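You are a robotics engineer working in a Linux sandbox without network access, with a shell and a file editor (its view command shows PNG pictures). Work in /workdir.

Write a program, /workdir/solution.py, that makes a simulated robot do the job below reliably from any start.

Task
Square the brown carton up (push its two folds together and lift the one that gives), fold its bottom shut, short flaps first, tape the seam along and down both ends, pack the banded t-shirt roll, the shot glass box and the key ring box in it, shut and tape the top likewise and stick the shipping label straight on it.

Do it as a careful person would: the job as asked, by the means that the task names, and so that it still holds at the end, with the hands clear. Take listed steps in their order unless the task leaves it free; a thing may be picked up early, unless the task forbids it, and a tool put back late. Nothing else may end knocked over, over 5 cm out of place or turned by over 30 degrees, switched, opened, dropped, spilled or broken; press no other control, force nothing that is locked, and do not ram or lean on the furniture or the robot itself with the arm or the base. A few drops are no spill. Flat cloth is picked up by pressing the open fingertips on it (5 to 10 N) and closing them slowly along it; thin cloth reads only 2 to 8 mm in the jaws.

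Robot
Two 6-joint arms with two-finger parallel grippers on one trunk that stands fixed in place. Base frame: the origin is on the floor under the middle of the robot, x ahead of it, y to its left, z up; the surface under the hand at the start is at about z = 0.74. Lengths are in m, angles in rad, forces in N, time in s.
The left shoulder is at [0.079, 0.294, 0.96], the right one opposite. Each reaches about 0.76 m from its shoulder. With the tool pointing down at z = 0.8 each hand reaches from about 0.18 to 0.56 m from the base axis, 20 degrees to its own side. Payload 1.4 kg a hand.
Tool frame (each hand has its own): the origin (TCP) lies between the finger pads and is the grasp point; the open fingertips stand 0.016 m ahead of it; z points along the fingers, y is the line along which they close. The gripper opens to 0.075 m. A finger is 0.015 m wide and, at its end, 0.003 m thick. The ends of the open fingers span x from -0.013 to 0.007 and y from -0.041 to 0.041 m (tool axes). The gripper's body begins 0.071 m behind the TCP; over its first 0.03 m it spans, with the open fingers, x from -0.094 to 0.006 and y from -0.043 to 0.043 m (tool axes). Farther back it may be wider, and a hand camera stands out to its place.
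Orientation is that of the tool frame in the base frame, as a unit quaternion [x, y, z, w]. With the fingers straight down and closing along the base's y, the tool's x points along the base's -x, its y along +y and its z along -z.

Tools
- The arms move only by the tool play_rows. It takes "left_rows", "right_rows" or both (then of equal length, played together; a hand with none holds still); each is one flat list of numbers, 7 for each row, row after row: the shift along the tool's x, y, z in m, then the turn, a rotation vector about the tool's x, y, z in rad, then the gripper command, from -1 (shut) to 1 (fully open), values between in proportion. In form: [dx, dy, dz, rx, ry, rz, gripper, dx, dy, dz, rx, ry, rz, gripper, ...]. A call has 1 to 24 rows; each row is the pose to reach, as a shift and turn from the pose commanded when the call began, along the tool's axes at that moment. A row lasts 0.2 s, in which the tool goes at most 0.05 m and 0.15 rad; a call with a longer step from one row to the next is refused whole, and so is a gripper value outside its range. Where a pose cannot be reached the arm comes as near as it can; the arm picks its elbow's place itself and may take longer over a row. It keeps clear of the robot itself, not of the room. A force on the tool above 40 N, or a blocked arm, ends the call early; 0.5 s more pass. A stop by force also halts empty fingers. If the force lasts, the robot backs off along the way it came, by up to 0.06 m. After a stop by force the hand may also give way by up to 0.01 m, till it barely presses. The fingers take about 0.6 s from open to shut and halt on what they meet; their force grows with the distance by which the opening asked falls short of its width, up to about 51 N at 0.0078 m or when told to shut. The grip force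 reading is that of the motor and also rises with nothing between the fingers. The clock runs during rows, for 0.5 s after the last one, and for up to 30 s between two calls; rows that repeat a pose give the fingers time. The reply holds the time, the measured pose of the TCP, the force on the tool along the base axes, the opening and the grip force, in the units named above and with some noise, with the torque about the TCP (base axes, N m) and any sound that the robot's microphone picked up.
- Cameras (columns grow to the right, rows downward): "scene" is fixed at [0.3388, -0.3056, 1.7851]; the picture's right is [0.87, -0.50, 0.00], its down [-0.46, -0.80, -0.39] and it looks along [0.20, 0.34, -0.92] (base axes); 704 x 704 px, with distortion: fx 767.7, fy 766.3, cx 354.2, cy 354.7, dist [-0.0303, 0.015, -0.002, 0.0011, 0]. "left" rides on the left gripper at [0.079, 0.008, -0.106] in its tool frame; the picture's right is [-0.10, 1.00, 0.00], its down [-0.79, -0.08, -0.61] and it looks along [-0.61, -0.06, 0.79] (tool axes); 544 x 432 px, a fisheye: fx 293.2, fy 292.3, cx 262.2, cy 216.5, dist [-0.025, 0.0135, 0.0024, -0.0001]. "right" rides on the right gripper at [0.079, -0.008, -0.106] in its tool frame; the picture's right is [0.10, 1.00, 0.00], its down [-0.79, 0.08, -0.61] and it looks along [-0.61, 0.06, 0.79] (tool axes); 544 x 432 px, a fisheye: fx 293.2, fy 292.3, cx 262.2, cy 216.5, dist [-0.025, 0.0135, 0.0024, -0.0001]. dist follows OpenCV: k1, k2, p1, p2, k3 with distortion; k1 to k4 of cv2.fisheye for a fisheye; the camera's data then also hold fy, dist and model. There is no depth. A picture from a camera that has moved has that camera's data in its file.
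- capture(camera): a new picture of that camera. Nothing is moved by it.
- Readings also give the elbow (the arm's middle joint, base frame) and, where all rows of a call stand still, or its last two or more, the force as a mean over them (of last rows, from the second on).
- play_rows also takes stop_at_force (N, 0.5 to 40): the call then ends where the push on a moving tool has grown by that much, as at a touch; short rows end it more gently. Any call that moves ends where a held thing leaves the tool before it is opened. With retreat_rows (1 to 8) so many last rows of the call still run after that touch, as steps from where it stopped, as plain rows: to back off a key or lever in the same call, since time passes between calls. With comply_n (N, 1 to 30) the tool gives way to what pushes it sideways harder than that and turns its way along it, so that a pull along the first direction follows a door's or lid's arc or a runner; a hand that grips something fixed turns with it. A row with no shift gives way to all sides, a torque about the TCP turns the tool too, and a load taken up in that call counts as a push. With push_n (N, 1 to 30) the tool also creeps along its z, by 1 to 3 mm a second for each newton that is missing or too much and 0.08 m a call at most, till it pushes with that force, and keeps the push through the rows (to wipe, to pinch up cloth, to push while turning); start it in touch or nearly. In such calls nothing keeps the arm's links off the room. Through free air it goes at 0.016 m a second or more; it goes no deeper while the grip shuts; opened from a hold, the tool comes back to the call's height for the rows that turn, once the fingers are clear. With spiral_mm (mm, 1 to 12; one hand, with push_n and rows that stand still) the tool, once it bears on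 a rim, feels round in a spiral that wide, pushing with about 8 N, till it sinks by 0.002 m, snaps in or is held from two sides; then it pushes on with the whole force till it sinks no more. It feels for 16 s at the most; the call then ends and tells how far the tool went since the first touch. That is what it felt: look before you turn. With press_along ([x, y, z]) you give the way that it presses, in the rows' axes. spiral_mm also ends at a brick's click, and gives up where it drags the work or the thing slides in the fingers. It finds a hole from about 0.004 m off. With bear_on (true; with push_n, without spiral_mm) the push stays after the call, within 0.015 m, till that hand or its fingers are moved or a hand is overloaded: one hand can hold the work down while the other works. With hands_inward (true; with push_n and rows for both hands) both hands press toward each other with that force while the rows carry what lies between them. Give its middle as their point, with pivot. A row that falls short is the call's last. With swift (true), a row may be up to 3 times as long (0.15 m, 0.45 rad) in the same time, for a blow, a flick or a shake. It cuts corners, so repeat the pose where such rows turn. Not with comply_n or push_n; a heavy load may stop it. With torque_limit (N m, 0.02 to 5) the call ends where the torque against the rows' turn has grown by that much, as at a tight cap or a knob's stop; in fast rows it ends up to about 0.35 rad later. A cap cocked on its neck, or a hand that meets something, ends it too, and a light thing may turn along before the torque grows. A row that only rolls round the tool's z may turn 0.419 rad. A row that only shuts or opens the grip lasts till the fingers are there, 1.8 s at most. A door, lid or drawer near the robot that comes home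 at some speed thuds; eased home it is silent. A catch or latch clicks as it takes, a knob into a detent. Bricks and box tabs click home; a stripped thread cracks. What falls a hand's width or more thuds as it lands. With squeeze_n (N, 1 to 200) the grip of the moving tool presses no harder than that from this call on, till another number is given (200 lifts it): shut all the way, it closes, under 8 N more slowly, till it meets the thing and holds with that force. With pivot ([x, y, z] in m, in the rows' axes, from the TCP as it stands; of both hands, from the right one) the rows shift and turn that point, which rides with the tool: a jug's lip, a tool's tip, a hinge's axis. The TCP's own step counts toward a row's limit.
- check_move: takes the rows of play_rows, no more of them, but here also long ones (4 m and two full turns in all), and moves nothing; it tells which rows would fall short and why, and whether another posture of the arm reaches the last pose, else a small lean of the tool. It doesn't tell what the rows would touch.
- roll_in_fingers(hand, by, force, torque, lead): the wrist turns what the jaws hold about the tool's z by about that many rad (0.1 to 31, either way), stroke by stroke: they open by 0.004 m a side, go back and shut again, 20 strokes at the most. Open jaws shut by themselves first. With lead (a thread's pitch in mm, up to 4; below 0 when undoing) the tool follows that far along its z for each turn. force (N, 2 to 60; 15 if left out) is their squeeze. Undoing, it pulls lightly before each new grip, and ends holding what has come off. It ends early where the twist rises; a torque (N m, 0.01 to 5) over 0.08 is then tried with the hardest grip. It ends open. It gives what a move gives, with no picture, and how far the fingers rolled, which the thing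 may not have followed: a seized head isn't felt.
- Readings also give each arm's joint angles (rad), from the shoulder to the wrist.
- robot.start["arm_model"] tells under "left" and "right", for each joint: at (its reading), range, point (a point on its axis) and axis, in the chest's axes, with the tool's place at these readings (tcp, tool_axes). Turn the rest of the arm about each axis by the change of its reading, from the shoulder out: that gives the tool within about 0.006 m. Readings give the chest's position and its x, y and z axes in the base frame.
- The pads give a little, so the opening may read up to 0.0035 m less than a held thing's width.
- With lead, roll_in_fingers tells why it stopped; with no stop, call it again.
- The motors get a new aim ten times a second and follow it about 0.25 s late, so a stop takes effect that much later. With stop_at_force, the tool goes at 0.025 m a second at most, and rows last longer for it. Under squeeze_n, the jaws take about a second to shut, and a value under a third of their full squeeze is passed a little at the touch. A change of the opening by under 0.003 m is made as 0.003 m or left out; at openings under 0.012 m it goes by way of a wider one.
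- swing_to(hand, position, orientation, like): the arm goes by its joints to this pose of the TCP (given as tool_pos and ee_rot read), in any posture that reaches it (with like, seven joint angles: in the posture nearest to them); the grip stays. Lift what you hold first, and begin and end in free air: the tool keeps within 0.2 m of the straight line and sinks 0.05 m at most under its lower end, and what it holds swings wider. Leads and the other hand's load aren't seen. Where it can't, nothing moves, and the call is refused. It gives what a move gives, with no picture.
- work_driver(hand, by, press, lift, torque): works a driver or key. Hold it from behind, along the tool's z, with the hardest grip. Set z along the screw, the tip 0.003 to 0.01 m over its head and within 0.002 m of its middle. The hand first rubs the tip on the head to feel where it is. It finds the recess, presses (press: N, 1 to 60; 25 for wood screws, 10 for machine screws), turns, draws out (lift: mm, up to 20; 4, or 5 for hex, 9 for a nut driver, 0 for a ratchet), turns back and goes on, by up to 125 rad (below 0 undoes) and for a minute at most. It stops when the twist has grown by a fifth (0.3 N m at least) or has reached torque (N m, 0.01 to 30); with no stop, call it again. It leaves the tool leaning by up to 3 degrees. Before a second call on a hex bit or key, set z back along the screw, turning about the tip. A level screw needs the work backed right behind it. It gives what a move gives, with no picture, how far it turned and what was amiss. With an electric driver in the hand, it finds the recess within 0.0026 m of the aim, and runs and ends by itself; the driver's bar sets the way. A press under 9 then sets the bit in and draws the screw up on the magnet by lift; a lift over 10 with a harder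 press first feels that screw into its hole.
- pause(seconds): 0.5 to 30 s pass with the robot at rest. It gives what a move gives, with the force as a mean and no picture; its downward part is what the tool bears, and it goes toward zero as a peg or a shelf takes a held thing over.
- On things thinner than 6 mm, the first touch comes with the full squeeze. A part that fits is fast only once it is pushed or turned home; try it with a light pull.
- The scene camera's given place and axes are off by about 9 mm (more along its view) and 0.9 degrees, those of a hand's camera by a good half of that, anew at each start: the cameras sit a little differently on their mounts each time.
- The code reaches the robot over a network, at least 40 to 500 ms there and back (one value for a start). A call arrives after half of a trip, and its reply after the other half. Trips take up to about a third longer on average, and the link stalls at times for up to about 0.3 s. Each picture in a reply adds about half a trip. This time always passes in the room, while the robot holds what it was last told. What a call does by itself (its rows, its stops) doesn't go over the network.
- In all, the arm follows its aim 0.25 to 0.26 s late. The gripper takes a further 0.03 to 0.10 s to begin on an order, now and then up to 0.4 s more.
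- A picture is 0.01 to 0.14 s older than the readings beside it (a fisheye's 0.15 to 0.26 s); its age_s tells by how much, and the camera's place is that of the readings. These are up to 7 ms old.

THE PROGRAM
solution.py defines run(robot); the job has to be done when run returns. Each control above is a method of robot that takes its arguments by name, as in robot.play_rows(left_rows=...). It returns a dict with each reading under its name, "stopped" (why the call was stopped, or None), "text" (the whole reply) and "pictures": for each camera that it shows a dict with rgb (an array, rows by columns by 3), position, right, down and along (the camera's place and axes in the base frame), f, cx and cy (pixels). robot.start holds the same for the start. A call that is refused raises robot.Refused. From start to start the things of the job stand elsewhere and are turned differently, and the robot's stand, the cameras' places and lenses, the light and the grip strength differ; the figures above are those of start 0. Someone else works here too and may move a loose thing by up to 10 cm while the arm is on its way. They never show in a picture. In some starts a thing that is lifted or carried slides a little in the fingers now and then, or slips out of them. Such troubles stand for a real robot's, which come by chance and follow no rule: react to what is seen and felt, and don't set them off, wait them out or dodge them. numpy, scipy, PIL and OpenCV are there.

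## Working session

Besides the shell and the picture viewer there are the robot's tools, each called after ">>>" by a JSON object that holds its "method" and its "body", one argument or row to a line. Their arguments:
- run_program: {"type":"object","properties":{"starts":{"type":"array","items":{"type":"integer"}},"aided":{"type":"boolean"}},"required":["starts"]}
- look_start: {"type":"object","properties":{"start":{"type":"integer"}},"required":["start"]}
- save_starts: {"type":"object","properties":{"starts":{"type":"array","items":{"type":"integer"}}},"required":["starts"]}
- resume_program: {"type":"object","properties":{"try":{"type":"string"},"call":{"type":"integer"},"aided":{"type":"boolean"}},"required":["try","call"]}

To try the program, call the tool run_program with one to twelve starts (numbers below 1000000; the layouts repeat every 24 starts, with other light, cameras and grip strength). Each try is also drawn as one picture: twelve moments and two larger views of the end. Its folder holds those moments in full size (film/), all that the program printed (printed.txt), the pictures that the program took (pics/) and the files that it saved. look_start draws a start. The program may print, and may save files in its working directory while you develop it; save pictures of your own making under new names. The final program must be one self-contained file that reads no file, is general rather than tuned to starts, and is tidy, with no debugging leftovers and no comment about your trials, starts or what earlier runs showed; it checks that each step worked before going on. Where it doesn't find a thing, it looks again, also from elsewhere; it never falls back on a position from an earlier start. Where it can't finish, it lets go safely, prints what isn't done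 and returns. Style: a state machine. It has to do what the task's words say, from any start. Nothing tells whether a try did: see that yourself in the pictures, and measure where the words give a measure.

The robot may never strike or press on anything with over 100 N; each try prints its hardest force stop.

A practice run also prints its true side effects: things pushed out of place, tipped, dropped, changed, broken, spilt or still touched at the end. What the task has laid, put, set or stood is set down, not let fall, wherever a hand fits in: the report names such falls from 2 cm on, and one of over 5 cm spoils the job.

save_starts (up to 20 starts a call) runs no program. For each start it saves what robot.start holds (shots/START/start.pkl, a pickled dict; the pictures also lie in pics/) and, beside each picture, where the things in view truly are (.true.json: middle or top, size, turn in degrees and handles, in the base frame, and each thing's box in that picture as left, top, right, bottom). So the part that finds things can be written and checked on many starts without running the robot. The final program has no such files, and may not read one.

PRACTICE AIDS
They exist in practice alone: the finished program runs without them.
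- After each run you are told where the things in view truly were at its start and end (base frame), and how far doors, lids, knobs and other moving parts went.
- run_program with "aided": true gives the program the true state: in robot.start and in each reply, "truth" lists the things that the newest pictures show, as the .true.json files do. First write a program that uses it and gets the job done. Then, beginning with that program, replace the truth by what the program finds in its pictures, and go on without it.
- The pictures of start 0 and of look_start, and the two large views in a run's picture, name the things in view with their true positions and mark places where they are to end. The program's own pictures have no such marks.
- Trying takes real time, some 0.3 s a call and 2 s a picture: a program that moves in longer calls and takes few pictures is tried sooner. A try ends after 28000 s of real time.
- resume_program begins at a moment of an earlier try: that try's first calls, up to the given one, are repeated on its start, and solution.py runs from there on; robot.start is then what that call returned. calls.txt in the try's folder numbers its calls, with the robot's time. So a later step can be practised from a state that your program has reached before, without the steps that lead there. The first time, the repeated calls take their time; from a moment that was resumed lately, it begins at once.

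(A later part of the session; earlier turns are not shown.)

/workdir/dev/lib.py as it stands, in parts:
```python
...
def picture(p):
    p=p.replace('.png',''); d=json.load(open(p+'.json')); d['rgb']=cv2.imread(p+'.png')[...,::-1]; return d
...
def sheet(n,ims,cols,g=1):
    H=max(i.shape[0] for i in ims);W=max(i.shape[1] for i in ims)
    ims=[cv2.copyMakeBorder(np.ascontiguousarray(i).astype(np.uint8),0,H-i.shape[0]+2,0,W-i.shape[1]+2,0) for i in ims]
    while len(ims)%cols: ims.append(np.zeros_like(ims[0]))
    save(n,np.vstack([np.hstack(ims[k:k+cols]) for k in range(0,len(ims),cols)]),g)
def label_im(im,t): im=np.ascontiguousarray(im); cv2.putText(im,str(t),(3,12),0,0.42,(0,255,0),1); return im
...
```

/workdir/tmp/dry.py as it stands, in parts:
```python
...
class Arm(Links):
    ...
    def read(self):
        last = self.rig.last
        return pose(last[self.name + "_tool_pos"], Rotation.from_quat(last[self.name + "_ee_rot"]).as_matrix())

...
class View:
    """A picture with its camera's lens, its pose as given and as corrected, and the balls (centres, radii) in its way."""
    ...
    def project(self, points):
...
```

View /workdir/tmp/a.png

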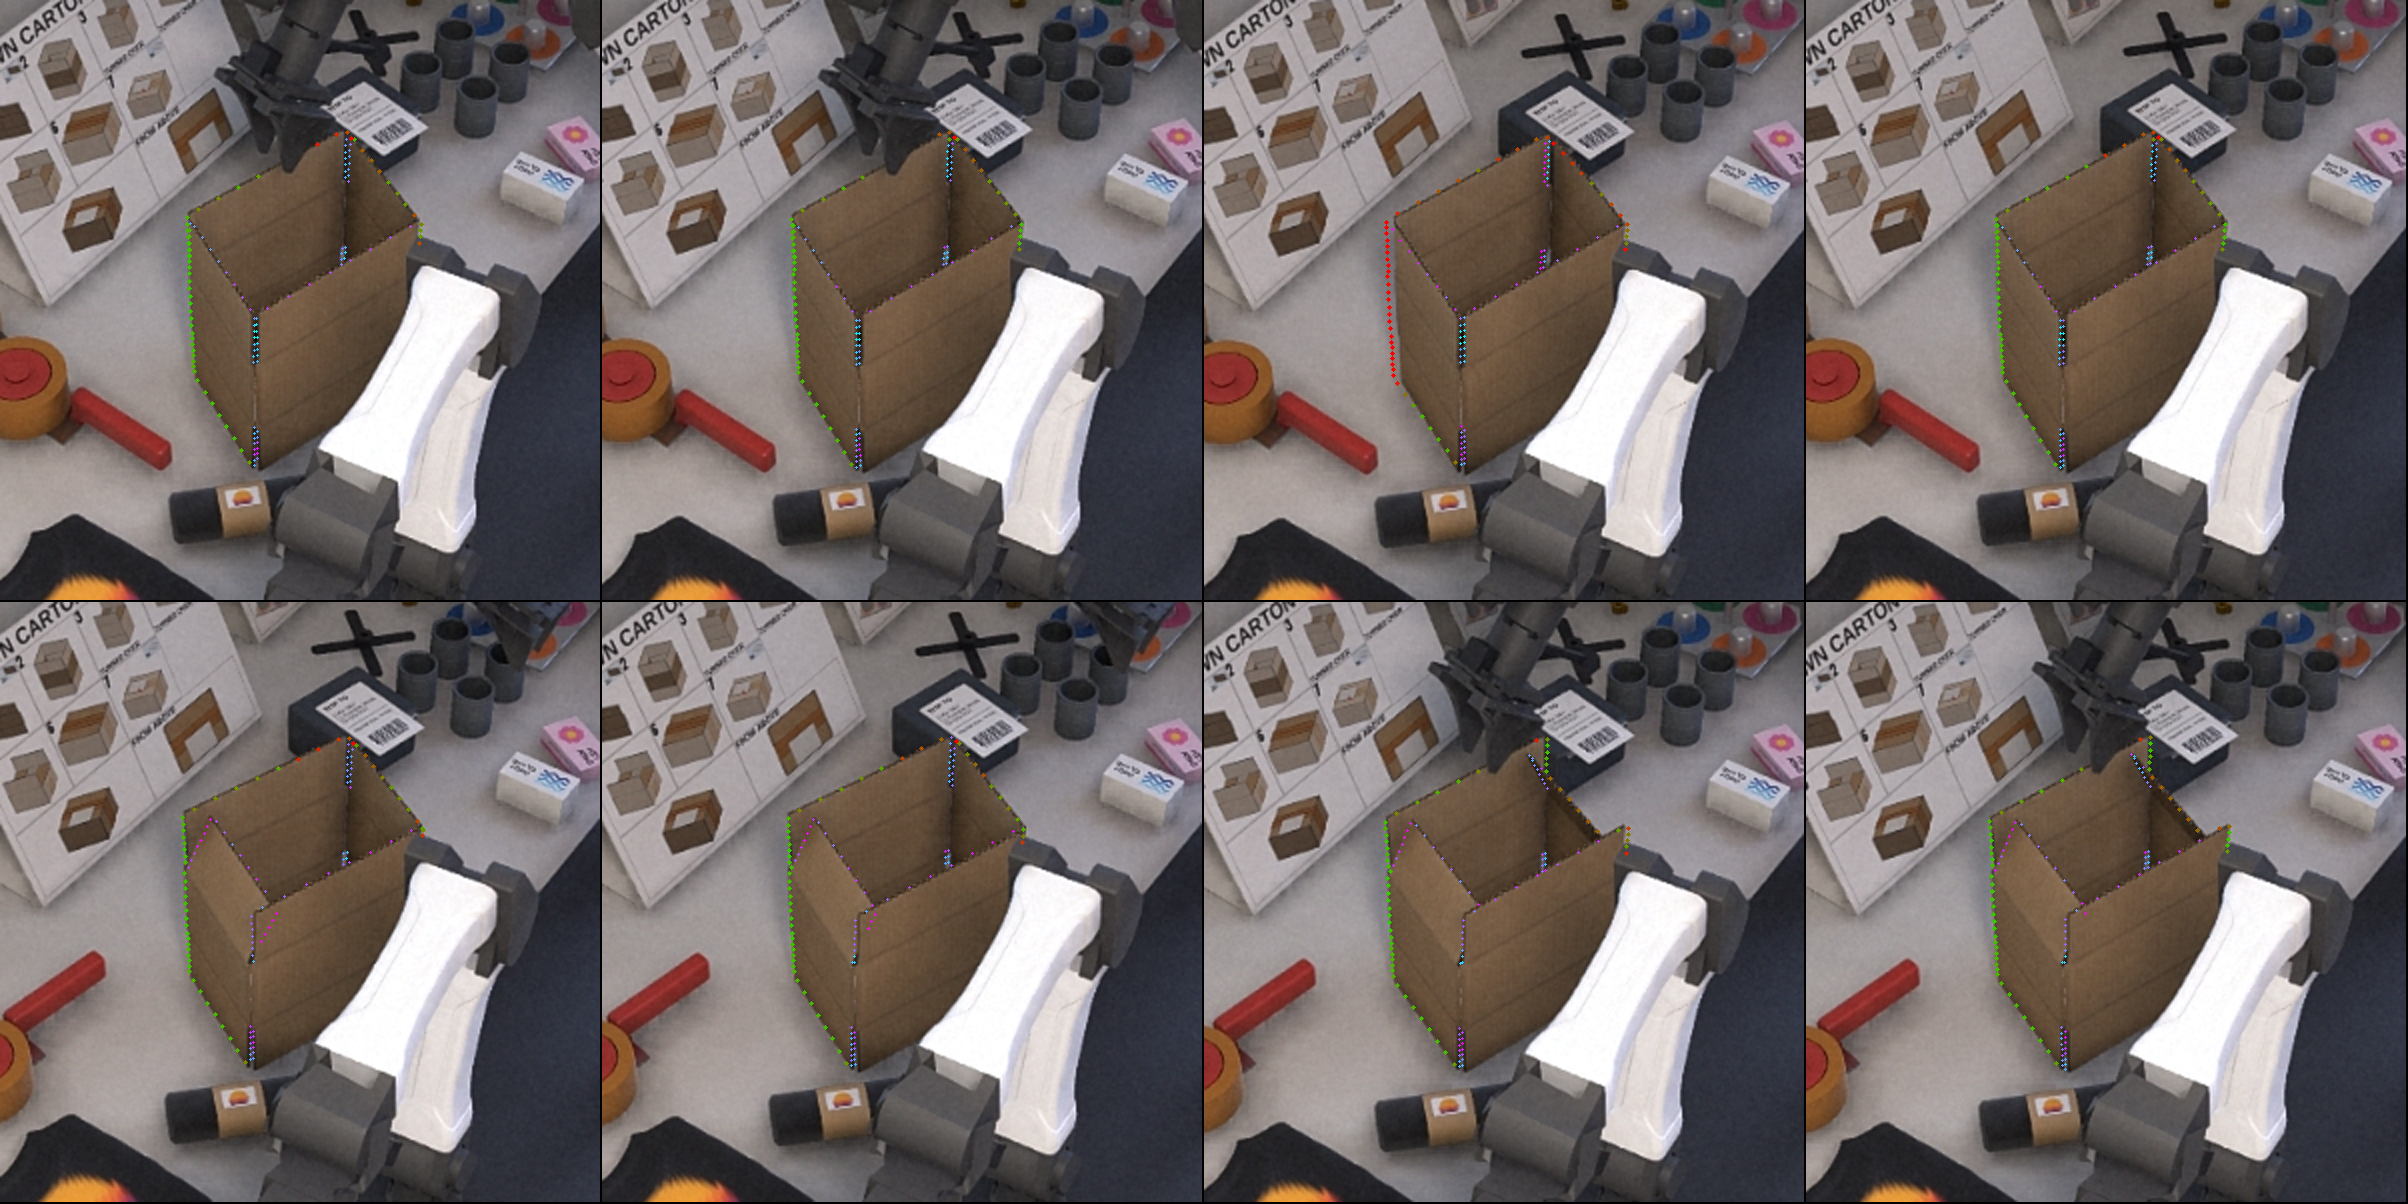

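```bash
cd /workdir; cp solution.py tmp/sol113.py; cat > solution.py <<'E'
def run(robot):
    for c in ("scene","left","right"):
        r=robot.capture(camera=c)
        for t in r.get("truth",[]):
            if "carton" in t["name"] and c=="scene": print(t["name"], t.get("now"), t.get("pivot"), t.get("centre"))
E
sed -n 280,290p runs/113_start247/calls.txt | cut -c1-200; cat src/2_arms.py
```

```text
280 842.6 s play_rows
281 846.6 s play_rows
282 851.8 s play_rows
283 852.0 s capture
284 854.3 s play_rows
285 859.3 s play_rows
286 862.1 s play_rows
287 862.3 s capture
288 886.5 s play_rows
289 886.8 s capture
290 911.5 s play_rows
# -------------------------------------------------------------------------------------------------------------- arms

UPPER_ARM, FOREARM, FOREARM_BEND, WRIST = 0.264, np.hypot(0.245, 0.06), np.arctan2(0.06, 0.245), 0.074
WRIST_IN_TOOL = np.array([-0.044, 0.0, -0.1663])
FINGERTIP, CAMERA_IN_TOOL = np.array([0.0, 0.0, 0.016]), np.array([0.079, 0.0, -0.106])
DOWN = axes_zx(-UP, -X)
WIDE_OPEN = 0.075
JOINT_LOW = np.array([-2.583, -1.536, 0.035, -1.536, 0.035, -2.059])
JOINT_HIGH = np.array([3.019, 2.059, 3.054, 1.536, 3.107, 2.059])
JOINT_STIFFNESS = np.array([80.0, 80.0, 80.0, 10.0, 10.0, 10.0])
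GUARDED_BALLS = np.array([[-0.044, 0, -0.125, 0.071], [-0.044, 0, -0.085, 0.042], [0.085, 0, -0.11, 0.032], [0, 0, 0, 0.035]])
GUARDED_ELBOW = 0.035
STAND = [box(pose(), [-0.3, -0.8, 0.5], [0.16, 0.8, 0.84]), box(pose(), [-0.3, -0.2, 0.5], [0.06, 0.2, 1.5]),
         box(pose(), [0, 0.24, 0.8], [0.098, 0.36, 1.0]), box(pose(), [0, -0.36, 0.8], [0.098, -0.24, 1.0])]
CLUTTER_TOP, TABLE_EDGE = TABLE + 0.075, 0.2
MAP_CORNER, MAP_CELL, MAP_SHAPE = np.array([0.1, -0.75]), 0.005, (160, 300)
NO_BALLS = np.zeros((0, 4))


def tip(place, axes, point=FINGERTIP):
    """The tool pose that has the given axes and puts a point of the tool, by default the shut fingertips, at a place."""
    return pose(np.asarray(place, float) - axes @ point, axes)


def hand_balls(opening):
    """The gripper as balls (x, y, z, radius) in the tool's frame."""
    w = opening / 2
    finger = np.array([[-0.003, w + 0.002, 0.006, 0.010], [-0.008, w + 0.004, -0.015, 0.014], [-0.028, w + 0.004, -0.018, 0.012],
                       [-0.012, w + 0.007, -0.045, 0.018], [-0.047, w + 0.007, -0.047, 0.018],
                       [-0.018, w + 0.007, -0.078, 0.024], [-0.070, w + 0.007, -0.078, 0.024]])
    body = [[-0.044, 0, -0.088, 0.042], [-0.044, 0, -0.125, 0.055], [0.035, 0, -0.118, 0.018], [0.085, 0, -0.11, 0.03]]
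    return np.vstack([finger, finger * [1, -1, 1, 1], body])


class Links:
    """An arm's geometry. The offsets are what its joints truly stand beyond their readings; the shift moves its base."""

    def __init__(self, side, offsets=np.zeros(6), shift=ORIGIN):
        self.side, self.offsets, self.base = side, offsets, np.array([0.06, 0.3 * side, 0.96]) + shift

    def forward(self, q):
        """The tool's poses and the places of shoulder, elbow, knuckle and wrist, for rows of joint readings."""
        s, q = self.side, q + self.offsets
        azimuth, pitch = -s * q[..., 0:1], q[..., 1:4].sum(-1, keepdims=True) - np.pi / 2
        yaw, roll = s * (q[..., 4:5] - np.pi / 2), -s * q[..., 5:6]
        out = np.concatenate([np.cos(azimuth), np.sin(azimuth), 0 * azimuth], -1)

        def leaning(angle):
            return np.sin(angle) * out + np.cos(angle) * UP

        shoulder = self.base + 0.02 * out
        elbow = shoulder + UPPER_ARM * leaning(q[..., 1:2])
        knuckle = elbow + FOREARM * leaning(q[..., 1:2] + q[..., 2:3] - FOREARM_BEND)
        wrist = knuckle + WRIST * leaning(pitch + np.pi / 2)
        z = np.cos(yaw) * leaning(pitch + np.pi / 2) + np.sin(yaw) * np.cross(UP, out)
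        x = -np.cos(roll) * leaning(pitch) - np.sin(roll) * np.cross(z, leaning(pitch))
        T = np.zeros(q.shape[:-1] + (4, 4))
        T[..., :3, :3] = np.stack([x, np.cross(z, x), z], -1)
        T[..., :3, 3] = wrist - T[..., :3, :3] @ WRIST_IN_TOOL
        T[..., 3, 3] = 1
        return T, (shoulder, elbow, knuckle, wrist)

    def solve(self, T):
        """The joint readings for tool poses, and the room left to the nearest limit (rad; below 0 when out of reach)."""
        s, T = self.side, np.asarray(T)
        x, z = T[..., :3, 0], T[..., :3, 2]
        wrist = T[..., :3, 3] + T[..., :3, :3] @ WRIST_IN_TOOL - self.base
        azimuth = np.arctan2(wrist[..., 1], wrist[..., 0])
        out = np.stack([np.cos(azimuth), np.sin(azimuth), 0 * azimuth], -1)
        yaw = np.arcsin(np.clip((z * np.cross(UP, out)).sum(-1), -1, 1))
        pitch = (np.arctan2(-z[..., 2], (z * out).sum(-1)) + 1.6) % (2 * np.pi) - 1.6
        under = -np.sin(pitch)[..., None] * out - np.cos(pitch)[..., None] * UP
        r, h = (wrist * out).sum(-1) - 0.02 - WRIST * np.cos(pitch), wrist[..., 2] + WRIST * np.sin(pitch)
        far = np.hypot(r, h)
        bend = np.arccos(np.clip((far ** 2 - UPPER_ARM ** 2 - FOREARM ** 2) / (2 * UPPER_ARM * FOREARM), -1, 1))
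        lift = np.arctan2(r, h) - np.arctan2(FOREARM * np.sin(bend), UPPER_ARM + FOREARM * np.cos(bend))
        elbow = bend + FOREARM_BEND
        roll = np.arctan2((np.cross(under, x) * z).sum(-1), (under * x).sum(-1))
        q = np.stack([-s * azimuth, lift, elbow, pitch - lift - elbow + np.pi / 2, np.pi / 2 + s * yaw, -s * roll], -1) - self.offsets
        return q, np.minimum(np.minimum(q - JOINT_LOW, JOINT_HIGH - q).min(-1), 12 * (UPPER_ARM + FOREARM - far))

    def true_pose(self, read):
        """Where the tool is when the robot reads it at a pose."""
        return self.forward(Links(self.side).solve(read)[0])[0]

    def balls(self, q, tool):
        """The centres and radii of the balls that stand for the arm: six up to the knuckle, knuckle, wrist, then the tool's."""
        T, (shoulder, elbow, knuckle, wrist) = self.forward(q)
        links = [(shoulder + elbow) / 2] + [elbow + t * (knuckle - elbow) for t in (0, 0.2, 0.4, 0.6, 0.8, 1)] + [wrist]
        held = tool[:, :3] @ np.swapaxes(T[..., :3, :3], -1, -2) + T[..., None, :3, 3]
        return np.concatenate([np.stack(links, -2), held], -2), np.array([0.05, 0.05, 0.04, 0.04, 0.04, 0.04, 0.06, 0.06, *tool[:, 3]])

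    def reach(self, T):
        """The least room to the joints' limits (rad), to the robot's stand and from the camera to the table (0.1 for each cm)."""
        q, room = self.solve(T)
        centres = Links(self.side).balls(q, GUARDED_BALLS)[0][..., 6:, :]
        radii = np.array([0.04, 0.04, *GUARDED_BALLS[:, 3]])
        clear = [(box_distance(centres, b) - radii).min(-1) for b in STAND] + [centres[..., 4, 2] - radii[4] - TABLE]
        return np.minimum(room, 10 * np.min(clear, axis=0))

    def bearing(self, place):
        return float(np.degrees(np.arctan2(place[1] - self.base[1], place[0] - self.base[0])))


@dataclass
class Room:
    """What an arm has to keep clear of: boxes, a map of the distances to the clutter on the table, and the other arm."""
    boxes: list
    clutter: np.ndarray
    other_arm: tuple = None

    def distances(self, points):
        """The distances of points from the clutter and from each box."""
        cell = np.clip(np.round((points[..., :2] - MAP_CORNER) / MAP_CELL).astype(int), 0, np.array(MAP_SHAPE) - 1)
        clutter = np.hypot(self.clutter[cell[..., 0], cell[..., 1]], np.maximum(points[..., 2] - CLUTTER_TOP, 0))
        return np.stack([clutter] + [box_distance(points, b) for b in self.boxes], -1)

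    def clearances(self, arm, q, tool):
        """The least distances of an arm from the table (first), the stand, the things and the other arm."""
        centres, radii = arm.balls(q, tool)
        lower, sizes = centres[..., 4:, :], radii[4:]
        least = [(lower[..., 2] - sizes).min(-1) - TABLE] + [(box_distance(lower[..., 2:, :], b) - sizes[2:]).min(-1) for b in STAND]
        least += list(np.moveaxis((self.distances(lower) - sizes[:, None]).min(-2), -1, 0))
        if self.other_arm is not None:
            others, other_radii = self.other_arm
            square = (centres ** 2).sum(-1)[..., None] + (others ** 2).sum(-1) - 2 * centres @ others.T
            least.append((np.sqrt(np.maximum(square, 0)) - radii[:, None] - other_radii).min((-1, -2)))
        return np.stack(least, -1)


def ease(arm, poses, room, tool):
    """The room that an arm has at the worst of its poses: to its limits (rad), or to the things (0.1 at a touch, 0.15 for each cm)."""
    clear = room.clearances(arm, arm.solve(poses)[0], tool)[..., 1 + len(STAND):].min((-1, -2))
    return np.minimum(arm.reach(poses).min(-1), 0.1 + 15 * clear)


def choose(arm, poses_for, options, room, tool, cost=lambda *option: 0.0):
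    """The option whose poses are easiest, less its cost."""
    options = list(options)
    poses = np.array([poses_for(*option) for option in options])
    in_reach = arm.reach(poses).min(-1)
    score = np.minimum(ease(arm, poses, room, tool), 0.35) + 5 * np.minimum(in_reach - 0.05, 0)
    best = int(np.argmax(score - [cost(*option) for option in options]))
    if in_reach[best] < 0:
        raise Trouble(f"the {arm.name} hand cannot reach")
    return options[best]


def find_way(arm, start, goal, tool, room, margin):
    """Rows of joint angles that lead from start to goal round the obstacles, and how far they cut into the margin."""
    ends = arm.solve([start, goal])[0]
    tight = np.minimum(room.clearances(arm, ends, tool), margin)
    end_balls = arm.balls(ends, tool)[0]
    t = np.linspace(0, 1, 12, endpoint=False)[:, None]

    def lay(vias):
        knots = [np.broadcast_to(ends[0], vias[:, 0].shape), *np.swapaxes(vias, 0, 1), np.broadcast_to(ends[1], vias[:, 0].shape)]
        return np.concatenate([a[:, None] + t * (b - a)[:, None] for a, b in zip(knots, knots[1:])] + [knots[-1][:, None]], 1)

    def judge(vias):
        q = lay(vias)
        centres = arm.balls(q, tool)[0]
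        away = [np.linalg.norm(centres - balls, axis=-1).max(-1)[..., None] for balls in end_balls]
        wanted = np.minimum(margin, np.minimum(*[clear + 0.12 * d for clear, d in zip(tight, away)]))
        cut = np.maximum(wanted - room.clearances(arm, q, tool), 0).max(-1)
        outward = np.stack([np.cos(q[..., 0]), -arm.side * np.sin(q[..., 0])], -1)
        cut = np.maximum(cut, 0.07 - ((centres[..., 7, :2] - arm.base[:2]) * outward).sum(-1))
        steps = np.linalg.norm(np.diff(centres, axis=1), axis=-1).max(-1)
        carried_high = 3 * (arm.load.weight > 0) * centres[..., -1, 2].max(1)
        return steps.sum(1) + 2 * (steps ** 2).sum(1) + carried_high + 60 * cut.max(1) + 10 * cut.sum(1), cut.max(1)

    def limited(vias):
        return np.clip(vias, np.maximum(JOINT_LOW + 0.06, [-9, -9, 0.55, -9, -9, -9]), JOINT_HIGH - 0.06)

    seeds = [[ends[0] + k / 4 * (ends[1] - ends[0]) for k in (1, 2, 3)]]
    for back, height in ((0.0, 0.05), (0.0, 0.12), (0.05, 0.03), (0.06, 0.1)):
        first, last = arm.solve([raised(backed(T, back), height) for T in (start, goal)])[0]
        seeds += [limited(np.array([first, (first + last) / 2 - [0, lift, 0, -lift, 0, 0], last])) for lift in (0, 0.3)]
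    seeds, dice, found = np.array(seeds), np.random.default_rng(0), []
    costs, cuts = judge(seeds)
    for i in np.argsort(costs)[:3]:
        best, cost, cut = seeds[i], costs[i], cuts[i]
        for rounds in range(35):
            if cut < 0.002 and (i == 0 or rounds > 10):
                break
            noise = dice.choice([0.03, 0.08, 0.2, 0.5], (32, 1, 1)) * (dice.normal(size=(32, 1, 6)) + dice.normal(size=(32, 3, 6)))
            tries = limited(best + noise * (dice.random((32, 3, 1)) < 0.6))
            new_costs, new_cuts = judge(tries)
            k = int(np.argmin(new_costs))
            if new_costs[k] < cost:
                best, cost, cut = tries[k], new_costs[k], new_cuts[k]
        found.append((cut, best))
        if cut < 0.3 * margin:
            break
    cut, best = min(found, key=lambda way: way[0])
    return lay(best[None])[0], cut


def thinned(poses, step=0.04, turn=7.5):
    """The same way in as few rows as the limits of a row allow."""
    fine = [poses[0]]
    for A, B in zip(poses, poses[1:]):
        d, a = apart(A, B)
        n = int(5 * max(d / step, a / turn)) + 1
        fine += [blend(A, B, (i + 1) / n) for i in range(n)]
    rows = [fine[0]]
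    for T, following in zip(fine[1:], fine[2:]):
        if not near(rows[-1], following, step, turn):
            rows.append(T)
    return rows[1:] + [fine[-1]]


Load = namedtuple("Load", "balls weight middle point", defaults=(NO_BALLS, 0.0, FINGERTIP, FINGERTIP))
Load.__doc__ = "What a hand holds, in the tool's frame: its shape, weight, centre of mass and the point that does the pushing."


class Arm(Links):
    """An arm that is moved by true tool poses in the base frame, with its give under loads and pushes allowed for."""

    def __init__(self, rig, name, side):
        super().__init__(side)
        self.rig, self.name, self.other, self.load, self.held = rig, name, None, Load(), None
        self.jaws, self.sent, self.goal, self.push = self.opening, self.read, self.at, ORIGIN

    def take_aim(self):
        """Gives the arm its aim as a pose rather than a step, since a stopped call leaves it unknown."""
        try:
            self.rig.last = self.rig.robot.swing_to(hand=self.name, position=self.sent[:3, 3].tolist(), like=list(self.rig.last[self.name + "_joint angles"]),
                                                    orientation=Rotation.from_matrix(self.sent[:3, :3]).as_quat().tolist())
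        except self.rig.robot.Refused:
            self.sent, self.goal, self.push = self.read, self.at, ORIGIN

    def adopt(self, links):
        self.offsets, self.base = links.offsets, links.base
        self.goal = self.true_pose(self.sent)

    @property
    def read(self):
        last = self.rig.last
        return pose(last[self.name + "_tool_pos"], Rotation.from_quat(last[self.name + "_ee_rot"]).as_matrix())

    @property
    def at(self):
        return self.true_pose(self.read)

    @property
    def opening(self):
        return self.rig.last[self.name + "_finger_gap"]

    @property
    def tool(self):
        return np.vstack([hand_balls(max(self.opening, self.jaws)), self.load.balls])

    def shape(self, T=None):
        return self.balls(self.solve(self.at if T is None else T)[0], self.tool)

    def aim(self, T, push):
        """The pose to ask for so that the tool is at T while it bears its load and exerts the push."""
        q, load = self.solve(T)[0], self.load
        nearby = self.forward(q + np.vstack([np.zeros(6), 1e-5 * np.eye(6)]))[0]
        work = (nearby @ [*load.middle, 1])[:, 2] * load.weight + (nearby @ [*load.point, 1])[:, :3] @ push
        return Links(self.side).forward(q + (work[1:] - work[0]) / 1e-5 / JOINT_STIFFNESS)[0]

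    def move(self, way, push=None, **options):
        self.rig.go({self: way}, push=None if push is None else {self: push}, **options)

    def grip(self, width, squeeze=200):
        """Sets the jaws and returns the opening that they come to. A springy thing may halt the call; it is then repeated."""
        goal, self.jaws = self.goal, width
        try:
            self.move(goal, hold=4, squeeze_n=squeeze)
        except Trouble:
            self.move(goal, hold=3, squeeze_n=squeeze)
        return self.opening

    def settle(self, goal, rounds=1):
        """Takes out what friction and load have left between the tool and a place."""
        for _ in range(rounds):
            miss = goal[:3, 3] - self.at[:3, 3]
            if np.linalg.norm(miss) > 0.0015:
                self.move(moved(self.goal, np.clip(miss, -0.015, 0.015)), step=0.006)

    def travel(self, goal, room, width=None, margin=0.02):
        """Goes to a pose through free air and sets the jaws on the way."""
        if self.reach(goal) < -0.02:
            raise Trouble(f"the {self.name} hand cannot reach")
        if width is not None:
            self.jaws = width
        centres, radii = self.other.shape()
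        radii[1:4] += GUARDED_ELBOW
        q, cut = find_way(self, self.goal, goal, self.tool, replace(room, other_arm=(centres, radii)), margin)
        if cut > 0.8 * margin:
            raise Trouble(f"the {self.name} arm finds no free way")
        self.push = ORIGIN
        self.rig.play({self: thinned([self.goal, *self.forward(q[1:-1])[0], goal]) + [goal]})


class Rig:
    """The link to the robot, which plays the moves of one arm or of both."""

    def __init__(self, robot):
        self.robot, self.last, self.sounds = robot, robot.start, []
        self.arms = left, right = Arm(self, "left", 1.0), Arm(self, "right", -1.0)
        left.other, right.other = right, left

    def play(self, paths, pushes=None, **options):
        """Plays equally long lists of poses, one for each arm that moves."""
        count = len(next(iter(paths.values())))
        pushes = pushes or {arm: [arm.push] * count for arm in paths}
        table, before = [], {arm: arm.sent for arm in paths}
        for k in range(count):
            aims = {arm: arm.aim(paths[arm][k], pushes[arm][k]) for arm in paths}
            n = int(max(max(d / 0.049, a / 8.45) for d, a in (apart(before[arm], aims[arm]) for arm in paths))) + 1
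            table += [{arm: blend(before[arm], aims[arm], (i + 1) / n) for arm in paths} for i in range(n)]
            before = aims
        for part in np.array_split(np.arange(len(table)), -(-len(table) // 24)):
            rows = {}
            for arm in paths:
                grip = np.clip(2 * arm.jaws / WIDE_OPEN - 1, -1, 1)
                steps = [inv(arm.sent) @ table[k][arm] for k in part]
                rows[arm.name + "_rows"] = [round(float(v), 6) for D in steps
                                            for v in (*D[:3, 3], *Rotation.from_matrix(D[:3, :3]).as_rotvec(), grip)]
            try:
                self.last = self.robot.play_rows(**rows, **options)
            except self.robot.Refused as refusal:
                raise Trouble(f"a move was refused: {refusal}") from None
            self.sounds += re.findall(r"\w+", " ".join(re.findall(r"heard: (.*)", self.last["text"])))
            for arm in paths:
                arm.sent, arm.goal, arm.push = table[part[-1]][arm], paths[arm][-1], pushes[arm][-1]
            if trouble := self.last["stopped"] or ("out of reach" in self.last["text"] and "a pose was out of reach"):
                for arm in paths:
                    arm.sent, arm.goal, arm.push = arm.aim(arm.at, ORIGIN), arm.at, ORIGIN
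                for arm in self.arms:
                    arm.take_aim()
                raise Trouble(trouble)

    def go(self, ways, step=0.04, turn=8.0, hold=0, push=None, **options):
        """Moves arms together through their poses, by at most `step` and `turn` a row, and adds `hold` rows at rest.

        `push` gives for an arm the force to exert at each of its poses, or one force for all; it stays until changed."""
        push = push or {}
        ways = {arm: np.reshape(ways.get(arm, arm.goal), (-1, 4, 4)) for arm in self.arms if arm in ways or arm in push}
        legs = max(len(way) for way in ways.values())
        ways = {arm: [arm.goal, *way, *[way[-1]] * (legs - len(way))] for arm, way in ways.items()}
        forces = {arm: [arm.push, *np.broadcast_to(push.get(arm, arm.push), (legs, 3))] for arm in ways}
        paths, pushes = {arm: [] for arm in ways}, {arm: [] for arm in ways}
        for k in range(legs):
            gaps = [apart(way[k], way[k + 1]) for way in ways.values()]
            change = max(np.linalg.norm(f[k + 1] - f[k]) for f in forces.values())
            n = max(1, int(np.ceil(max(change / 3, *(max(d / step, a / turn) for d, a in gaps)) - 1e-6)))
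            shares = [(i + 1) / n for i in range(n)] + [1.0] * (hold if k == legs - 1 else 0)
            for arm, way in ways.items():
                paths[arm] += [blend(way[k], way[k + 1], t) for t in shares]
                pushes[arm] += [forces[arm][k] + t * (forces[arm][k + 1] - forces[arm][k]) for t in shares]
        self.play(paths, pushes, **options)

    def picture(self, camera):
        return self.robot.capture(camera=camera)["pictures"][camera]
```

>>> {"method": "resume_program", "body": {
  "try": "113_start247",
  "call": 283,
  "aided": true
}}

```text
start 247: the program ran to its end; ended at 853 s after 3 calls; force stops 0; side effects: carton right is still touched; picture: runs/114_start247/film.png
truly, at the start (base frame, m): brown carton middle [0.511, 0.06, 0.742], turned -90.0 degrees; banded t-shirt roll middle [0.28, 0.068, 0.76], turned 82.0 degrees; brown carton inside top [0.467, 0.06, 0.818], turned -90.0 degrees; shot glass box middle [0.346, -0.31, 0.762], turned -91.0 degrees; key ring box middle [0.303, -0.128, 0.753], turned -100.0 degrees; shipping label middle [0.492, -0.28, 0.815], turned -103.0 degrees; brown carton back bottom flap middle [0.422, -0.09, 0.751], turned to 0.0 degrees (shut 90.0, open 0.0); brown carton left bottom flap middle [0.426, 0.09, 0.748], turned to 0.0 degrees (shut 90.0, open 0.0); brown carton front bottom flap middle [0.422, 0.06, 0.742], turned to 0.0 degrees (shut 90.0, open 0.0); label feeder middle [0.517, -0.286, 0.777], turned -103.0 degrees; brown carton back wall middle [0.511, -0.09, 0.751], turned to 178.0 degrees (shut 90.0, open 0.0); brown carton left wall middle [0.511, 0.09, 0.748], turned to 2.0 degrees (shut 90.0, open 0.0); silicone wrap middle [0.422, -0.415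, 0.772], turned -90.0 degrees; brown carton back top flap middle [0.6, -0.091, 0.751], turned to 0.0 degrees (shut 90.0, open 0.0); silicone wrap middle [0.505, -0.415, 0.772], turned -90.0 degrees; brown carton left top flap middle [0.596, 0.089, 0.748], turned to 0.0 degrees (shut 90.0, open 0.0)
truly, at the end (base frame, m): brown carton middle [0.329, 0.15, 0.866], turned -108.0 degrees; banded t-shirt roll middle [0.304, 0.258, 0.76], turned -135.0 degrees; brown carton inside top [0.402, 0.127, 0.911], turned -108.0 degrees; shot glass box middle [0.285, -0.34, 0.762], turned 0.0 degrees; key ring box middle [0.281, -0.438, 0.753], turned 150.0 degrees; shipping label middle [0.492, -0.28, 0.815], turned -103.0 degrees; brown carton right bottom flap middle [0.371, 0.027, 0.949], turned to 22.1 degrees (shut 90.0, open 0.0); brown carton front bottom flap middle [0.328, 0.151, 0.955], turned to -1.4 degrees (shut 90.0, open 0.0); brown carton right wall middle [0.365, 0.014, 0.866], turned to 80.8 degrees (shut 90.0, open 0.0); brown carton left bottom flap middle [0.424, 0.204, 0.949], turned to 22.0 degrees (shut 90.0, open 0.0); brown carton back bottom flap middle [0.467, 0.081, 0.955], turned to -1.5 degrees (shut 90.0, open 0.0); brown carton back wall middle [0.466, 0.081, 0.866], turned to 99.2 degrees (shut 90.0, open 0.0); brown carton left wall middle [0.431, 0.217, 0.866], turned to 80.8 degrees (shut 90.0, open 0.0); brown carton right top flap middle [0.364, 0.014, 0.782], turned to 0.0 degrees (shut 90.0, open 0.0); brown carton front top flap middle [0.329, 0.15, 0.778], turned to 0.3 degrees (shut 90.0, open 0.0); brown carton back top flap middle [0.465, 0.081, 0.778], turned to 1.3 degrees (shut 90.0, open 0.0)
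truly, parts that move: brown carton back bottom flap turns from 90 (shut) to 0 (open) degrees: 0 at the start, -10.4 to 0.5 on the way, -1.5 at the end; brown carton left bottom flap turns from 90 (shut) to 0 (open) degrees: 0 at the start, 0 to 48.3 on the way, 22 at the end; brown carton front bottom flap turns from 90 (shut) to 0 (open) degrees: 0 at the start, -7 to 1 on the way, -1.4 at the end; brown carton back wall turns from 90 (shut) to 0 (open) degrees: 178 at the start, 45 to 178 on the way, 99.2 at the end; brown carton left wall turns from 90 (shut) to 0 (open) degrees: 2 at the start, 2 to 135 on the way, 80.8 at the end; brown carton back top flap turns from 90 (shut) to 0 (open) degrees: 0 at the start, 0 to 1.3 on the way, 1.3 at the end; brown carton left top flap turns from 90 (shut) to 0 (open) degrees: 0 at the start, 0 to 0 on the way, 0 at the end; brown carton front top flap turns from 90 (shut) to 0 (open) degrees: 0 at the start, 0 to 1.3 on the way, 0.3 at the end
brown carton None None [0.329, 0.15, 0.866]
brown carton inside None None None
brown carton front bottom flap -1.4 [0.329, 0.15, 0.917] [0.328, 0.151, 0.955]
brown carton right wall 80.8 [0.298, 0.05, 0.866] [0.365, 0.014, 0.866]
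brown carton left bottom flap 22.0 [0.431, 0.217, 0.913] [0.424, 0.204, 0.949]
brown carton back bottom flap -1.5 [0.466, 0.081, 0.917] [0.467, 0.081, 0.955]
brown carton back wall 99.2 [0.432, -0.018, 0.866] [0.466, 0.081, 0.866]
brown carton left wall 80.8 [0.497, 0.181, 0.866] [0.431, 0.217, 0.866]
brown carton right top flap 0.0 [0.364, 0.014, 0.82] [0.364, 0.014, 0.782]
brown carton front top flap 0.3 [0.329, 0.15, 0.816] [0.329, 0.15, 0.778]
brown carton back top flap 1.3 [0.466, 0.081, 0.816] [0.465, 0.081, 0.778]
brown carton left top flap 0.0 [0.431, 0.217, 0.82] [0.431, 0.217, 0.782]
```

>>> {"method": "resume_program", "body": {
  "try": "113_start247",
  "call": 281,
  "aided": true
}}

```text
start 247: the program ran to its end; ended at 847 s after 3 calls; force stops 0; side effects: carton left bottom is still touched; picture: runs/115_start247/film.png
truly, at the start (base frame, m): brown carton middle [0.511, 0.06, 0.742], turned -90.0 degrees; banded t-shirt roll middle [0.28, 0.068, 0.76], turned 82.0 degrees; brown carton inside top [0.467, 0.06, 0.818], turned -90.0 degrees; shot glass box middle [0.346, -0.31, 0.762], turned -91.0 degrees; key ring box middle [0.303, -0.128, 0.753], turned -100.0 degrees; shipping label middle [0.492, -0.28, 0.815], turned -103.0 degrees; brown carton back bottom flap middle [0.422, -0.09, 0.751], turned to 0.0 degrees (shut 90.0, open 0.0); brown carton left bottom flap middle [0.426, 0.09, 0.748], turned to 0.0 degrees (shut 90.0, open 0.0); brown carton front bottom flap middle [0.422, 0.06, 0.742], turned to 0.0 degrees (shut 90.0, open 0.0); label feeder middle [0.517, -0.286, 0.777], turned -103.0 degrees; brown carton back wall middle [0.511, -0.09, 0.751], turned to 178.0 degrees (shut 90.0, open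 0.0); brown carton left wall middle [0.511, 0.09, 0.748], turned to 2.0 degrees (shut 90.0, open 0.0); silicone wrap middle [0.422, -0.415, 0.772], turned -90.0 degrees; brown carton back top flap middle [0.6, -0.091, 0.751], turned to 0.0 degrees (shut 90.0, open 0.0); silicone wrap middle [0.505, -0.415, 0.772], turned -90.0 degrees; brown carton left top flap middle [0.596, 0.089, 0.748], turned to 0.0 degrees (shut 90.0, open 0.0)
truly, at the end (base frame, m): brown carton middle [0.307, 0.105, 0.875], turned -108.0 degrees; banded t-shirt roll middle [0.304, 0.258, 0.76], turned -135.0 degrees; brown carton inside top [0.382, 0.085, 0.919], turned -108.0 degrees; shot glass box middle [0.285, -0.34, 0.762], turned 0.0 degrees; key ring box middle [0.281, -0.438, 0.753], turned 150.0 degrees; shipping label middle [0.492, -0.28, 0.815], turned -103.0 degrees; brown carton right bottom flap middle [0.353, -0.009, 0.965], turned to 22.0 degrees (shut 90.0, open 0.0); brown carton left bottom flap middle [0.406, 0.165, 0.948], turned to 26.8 degrees (shut 90.0, open 0.0); brown carton front bottom flap middle [0.31, 0.112, 0.964], turned to -1.4 degrees (shut 90.0, open 0.0); brown carton right wall middle [0.345, -0.029, 0.885], turned to 83.1 degrees (shut 90.0, open 0.0); brown carton left wall middle [0.41, 0.174, 0.865], turned to 83.1 degrees (shut 90.0, open 0.0); brown carton back bottom flap middle [0.451, 0.048, 0.964], turned to -1.4 degrees (shut 90.0, open 0.0); brown carton right top flap middle [0.341, -0.036, 0.8], turned to 0.0 degrees (shut 90.0, open 0.0); brown carton back wall middle [0.447, 0.041, 0.875], turned to 96.9 degrees (shut 90.0, open 0.0); brown carton left top flap middle [0.407, 0.167, 0.781], turned to 0.0 degrees (shut 90.0, open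 0.0); brown carton front top flap middle [0.304, 0.097, 0.787], turned to 0.3 degrees (shut 90.0, open 0.0)
truly, parts that move: brown carton back bottom flap turns from 90 (shut) to 0 (open) degrees: 0 at the start, -10.4 to 0.5 on the way, -1.4 at the end; brown carton left bottom flap turns from 90 (shut) to 0 (open) degrees: 0 at the start, 0 to 48.3 on the way, 26.8 at the end; brown carton front bottom flap turns from 90 (shut) to 0 (open) degrees: 0 at the start, -7 to 1 on the way, -1.4 at the end; brown carton back wall turns from 90 (shut) to 0 (open) degrees: 178 at the start, 45 to 178 on the way, 96.9 at the end; brown carton left wall turns from 90 (shut) to 0 (open) degrees: 2 at the start, 2 to 135 on the way, 83.1 at the end; brown carton back top flap turns from 90 (shut) to 0 (open) degrees: 0 at the start, 0 to 1.3 on the way, 1.3 at the end; brown carton left top flap turns from 90 (shut) to 0 (open) degrees: 0 at the start, 0 to 0 on the way, 0 at the end; brown carton front top flap turns from 90 (shut) to 0 (open) degrees: 0 at the start, 0 to 1.3 on the way, 0.3 at the end
brown carton None None [0.307, 0.105, 0.875]
brown carton inside None None None
brown carton left bottom flap 26.8 [0.412, 0.178, 0.912] [0.406, 0.165, 0.948]
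brown carton front bottom flap -1.4 [0.309, 0.109, 0.926] [0.31, 0.112, 0.964]
brown carton right wall 83.1 [0.277, 0.004, 0.885] [0.345, -0.029, 0.885]
brown carton left wall 83.1 [0.477, 0.141, 0.866] [0.41, 0.174, 0.865]
brown carton back bottom flap -1.4 [0.449, 0.045, 0.926] [0.451, 0.048, 0.964]
brown carton back wall 96.9 [0.413, -0.058, 0.885] [0.447, 0.041, 0.875]
brown carton left top flap 0.0 [0.408, 0.17, 0.819] [0.407, 0.167, 0.781]
brown carton front top flap 0.3 [0.305, 0.1, 0.825] [0.304, 0.097, 0.787]
brown carton back top flap 1.3 [0.445, 0.037, 0.825] [0.443, 0.034, 0.787]
```

```bash
cd /workdir; cat > dev/last <<'E'
#!/usr/bin/env python3
# last rundir [cols] -> tmp/a.png of the pictures that a probe took
import sys
exec(open('/workdir/dev/lib.py').read())
d=glob.glob('/workdir/runs/'+sys.argv[1]+'*')[0]; ims=[]
for f in sorted(glob.glob(d+'/pics/*.png'))[-int(sys.argv[3]) if len(sys.argv)>3 else -3:]:
    v=View(picture(f)); im=v.rgb
    if 'scene' in f:
        u=v.project([0.38,0.06,0.9]).astype(int); im=cv2.resize(im[max(u[1]-140,0):u[1]+140,max(u[0]-140,0):u[0]+140],None,fx=2,fy=2,interpolation=cv2.INTER_CUBIC)
    else: im=im[::-1,::-1]
    ims.append(label_im(im,os.path.basename(f)))
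sheet('a',ims,int(sys.argv[2]) if len(sys.argv)>2 else 3,0.8)
E
chmod +x dev/last; dev/last 115
```

```text
(no output)
```

View /workdir/tmp/a.png

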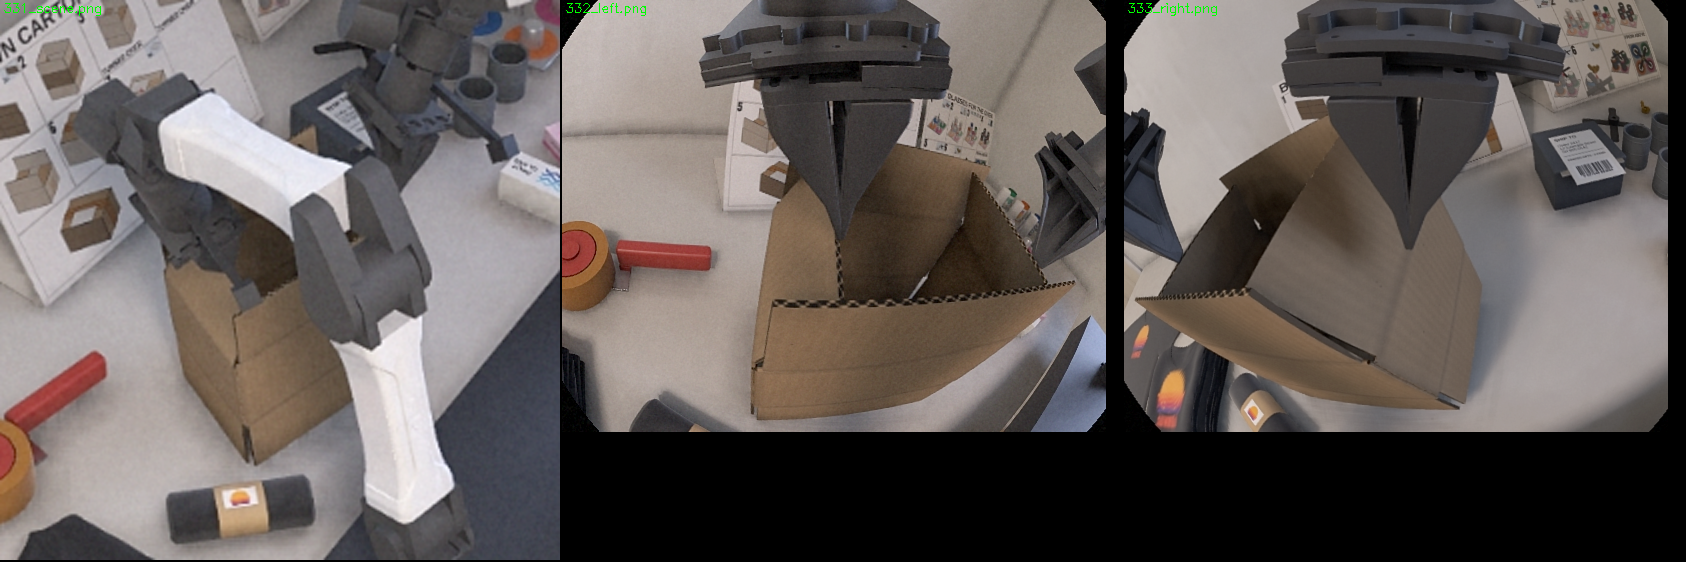

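```bash
cd /workdir; grep -n "latch\|#18[0-9]\|#21[0-9]" runs/113_start111/moves.txt | cut -c1-170; H=110 python3 dev/pic 113:111 3 2.2 190 193 198 202 206 218; grep "calibration" runs/113_start*/log.txt | cut -c1-200
```

```text
144:#180 fold_short 1959 l 10 at [ 279  308 1006] F [1 0 2] q [ 0.01 -0.24  0.    1.93  1.23  1.61 -0.04] gap 0.0396
145:#182 fold_short 1970 l 6 at [385 175 985] F [-3  0 -1] q [ 0.22  0.41  0.    1.34  1.34  1.23 -0.15] gap 0.0
146:#183 fold_short 1970 r 9 at [320 -40 985] F [ 1 -1  1] q [0.62 0.11 0.   1.73 0.93 1.43 1.  ] gap 0.0
147:#184 fold_short 1971 l 22 at [370 121 927] F [1 1 4] q [0.41 0.36 0.   1.62 1.   1.38 0.05] gap 0.0
148:#184 fold_short 1971 r 22 at [341  16 928] F [-1 -1  4] q [0.73 0.4  0.   1.56 0.88 1.5  1.09] gap 0.0
149:#186 fold_short 1973 l 7 at [374 148 976] F [-2  0 -1] q [ 0.31  0.37  0.    1.42  1.25  1.28 -0.05] gap 0.0
150:#186 fold_short 1973 r 7 at [331 -11 976] F [4 5 2] q [0.68 0.24 0.   1.59 0.96 1.46 1.05] gap 0.0
151:#187 fold_short 1975 l 8 at [ 279  307 1006] F [1 0 1] q [ 0.01 -0.24  0.    1.94  1.23  1.61 -0.04] gap 0.0
152:#188 fold_short 1975 r 10 at [ 303 -298  997] F [2 0 0] q [ 0.   -0.22  0.    1.93  1.12  1.57  0.06] gap 0.0
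153:#191 latch 1998 l 16 at [384  -6 993] F [ 3 -1  0] q [0.43 0.6  0.   1.29 1.24 0.87 1.66] gap 0.0
154:#192 latch 2000 l 10 at [390 -15 980] F [ 0  2 18] q [0.42 0.6  0.   1.43 1.01 0.76 1.67] gap 0.0 STRAIN [  8  93  52   6 159  -7] 85
155:#194 latch 2003 r 16 at [ 274   -4 1016] F [0 0 1] q [ 0.77 -0.44  0.    2.56 -0.3   1.13 -0.12] gap 0.0496
156:#195 latch 2004 r 2 at [276   5 980] F [-1  0  2] q [ 0.79 -0.31  0.    2.65 -0.52  1.14 -0.11] gap 0.0496
157:#196 latch 2005 r 5 at [281   4 980] F [ 2 -2  0] q [ 0.78 -0.31  0.    2.65 -0.52  1.15 -0.13] gap 0.0027
158:#197 latch 2007 r 13 at [342 -16 990] F [-9 -8 17] q [ 0.36  0.34  0.    2.45 -1.37  0.44  1.14] gap 0.0156 STRAIN [ 16  87  20 198  29  39] 48
159:#199 latch 2010 l 5 at [ 386   -5 1004] F [-5  1 -3] q [0.42 0.6  0.   1.24 1.3  0.86 1.67] gap 0.0
160:#200 latch 2012 l 15 at [373 108 985] F [ 3 -3  1] q [0.35 0.07 0.   1.87 0.68 1.21 0.22] gap 0.0
161:#201 latch 2013 l 6 at [380 112 960] F [ 1 -2  5] q [0.35 0.09 0.   1.95 0.57 1.24 0.22] gap 0.0 STRAIN [  2  26  32  71  23 -18] 44
162:#203 latch 2015 r 5 at [339 -11 974] F [ 0 -1  7] q [ 0.38  0.38  0.    2.44 -1.33  0.44  1.15] gap 0.0221 STRAIN [  1  46  30 154  38  28] 32
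163:#204 latch 2016 r 3 at [335 -42 975] F [ 1 12  8] q [ 0.29  0.31  0.    2.49 -1.28  0.34  1.05] gap 0.0199 STRAIN [-48  40  48 167   2  56] 34
164:#205 latch 2017 l 6 at [367  87 947] F [ 0 -8  6] q [0.38 0.13 0.   1.99 0.5  1.14 0.24] gap 0.0 STRAIN [-33  32  39 113 127 -45] 69
165:#207 latch 2019 l 6 at [345 120 988] F [ 4 -2  0] q [ 0.35 -0.05  0.    1.98  0.7   1.22  0.22] gap 0.0
166:#208 latch 2021 l 7 at [ 279  309 1004] F [-1  0 -2] q [ 0.01 -0.24  0.    1.94  1.23  1.62 -0.04] gap 0.0
167:#209 latch 2021 r 17 at [ 324 -234  997] F [-1  0  1] q [-0.1  -0.21  0.    2.03  0.94  1.02  0.14] gap 0.0146 STRAIN [103 -18 -90 182 558 -80] 66
168:#212 latch None l 1 at [ 279  308 1004] F [0 0 0] q [ 0.01 -0.24  0.    1.94  1.23  1.62 -0.04] gap 0.0
169:#213 latch None l 5 at [ 279  308 1004] F [0 1 0] q [ 0.01 -0.24  0.    1.94  1.23  1.62 -0.04] gap 0.0201
170:#214 latch None l 4 at [ 265  308 1060] F [-3  0 -5] q [ 0.01 -0.24  0.    1.72  1.46  1.62 -0.04] gap 0.0201
171:#215 latch None r 1 at [ 324 -234  997] F [1 0 0] q [-0.1  -0.21  0.    2.03  0.94  1.02  0.13] gap 0.0146
172:#216 latch None r 5 at [ 324 -234  997] F [ 0  0 -1] q [-0.1  -0.21  0.    2.03  0.94  1.02  0.13] gap 0.0197
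173:#217 latch None r 4 at [ 308 -256 1046] F [-1  1 -3] q [-0.19 -0.22  0.    1.84  1.21  0.99  0.02] gap 0.0197
174:#219 open_long 1892 l 9 at [ 177  506 1006] F [ 2 -1  1] q [-0.95 -0.24  0.    1.93  1.23  1.62 -0.03] gap 0.0201
runs/113_start100/log.txt:calibration 12 102 [1.548 3.662] [array([ 0.1,  0.5, -0. , -0.6,  0.3, -2.6]), array([ 0.1,  0.7, -0.3,  0.6, -0.8, -2.4])]
runs/113_start102/log.txt:calibration 12 92 [1.528 4.677] [array([-0.2,  0.8, -0.2, -1. , -1.1, -0.4]), array([-0.2,  0.8, -0.2, -4. , -0.6,  4.6])]
runs/113_start104/log.txt:calibration 12 100 [1.63  4.082] [array([ 0.6,  0.6, -0.2, -3. ,  2.3,  2.1]), array([-0.3,  0.6,  0.3,  1.4, -0.9, -0.1])]
runs/113_start105/log.txt:calibration 12 94 [1.441 3.069] [array([ 0.5,  0.6, -0.1,  0. ,  1.3, -1.5]), array([ 0.1,  0.5, -0.1,  0.5, -0.2,  3.6])]
runs/113_start106/log.txt:calibration 12 86 [2.015 4.505] [array([-0.3,  0.7,  0. ,  0. , -0.9, -1.7]), array([ 0. ,  0.3, -0.1,  2.9,  0.4,  0.9])]
runs/113_start107/log.txt:calibration 12 104 [1.731 3.826] [array([-0.1,  0.6,  0.1, -2.4, -0.8, -0.4]), array([ 0.1,  0.5,  0.1,  1.7, -0.2,  1.3])]
runs/113_start108/log.txt:calibration 12 93 [1.52  3.022] [array([-0. ,  0.6,  0.1, -1.3, -0.3,  2.9]), array([ 0.4,  0.4,  0.3,  0.2,  1. , -0.9])]
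runs/113_start109/log.txt:calibration 12 104 [1.393 3.213] [array([ 0.1,  0.5, -0.1, -1.2,  0.3,  1.5]), array([ 0.3,  0.3, -0.2, -0.6,  0.8, -1.2])]
runs/113_start110/log.txt:calibration 12 99 [1.452 3.373] [array([ 0.1,  0.6, -0.3, -3.6,  0.6,  1. ]), array([ 0.1,  0.5, -0.1, -0.1, -0. , -0.6])]
runs/113_start111/log.txt:calibration 12 97 [2.153 5.059] [array([-0.5,  0.9, -0.1, -5.3, -2.8,  2.1]), array([-0.3,  0.3, -0.4,  1. , -0.3, -3.3])]
runs/113_start112/log.txt:calibration 12 107 [2.005 4.304] [array([ 0.2,  0.6,  0.1, -2.4,  0.8,  0.7]), array([-0.4,  0.5, -0.1,  0.9, -1.5, -4.3])]
runs/113_start247/log.txt:calibration 10 89 [1.488 3.094] [array([-0. ,  0.7,  0. ,  3.6,  0.9,  2.9]), array([ 0.1,  0.4, -0.1,  0.5,  0.4, -1.5])]
```

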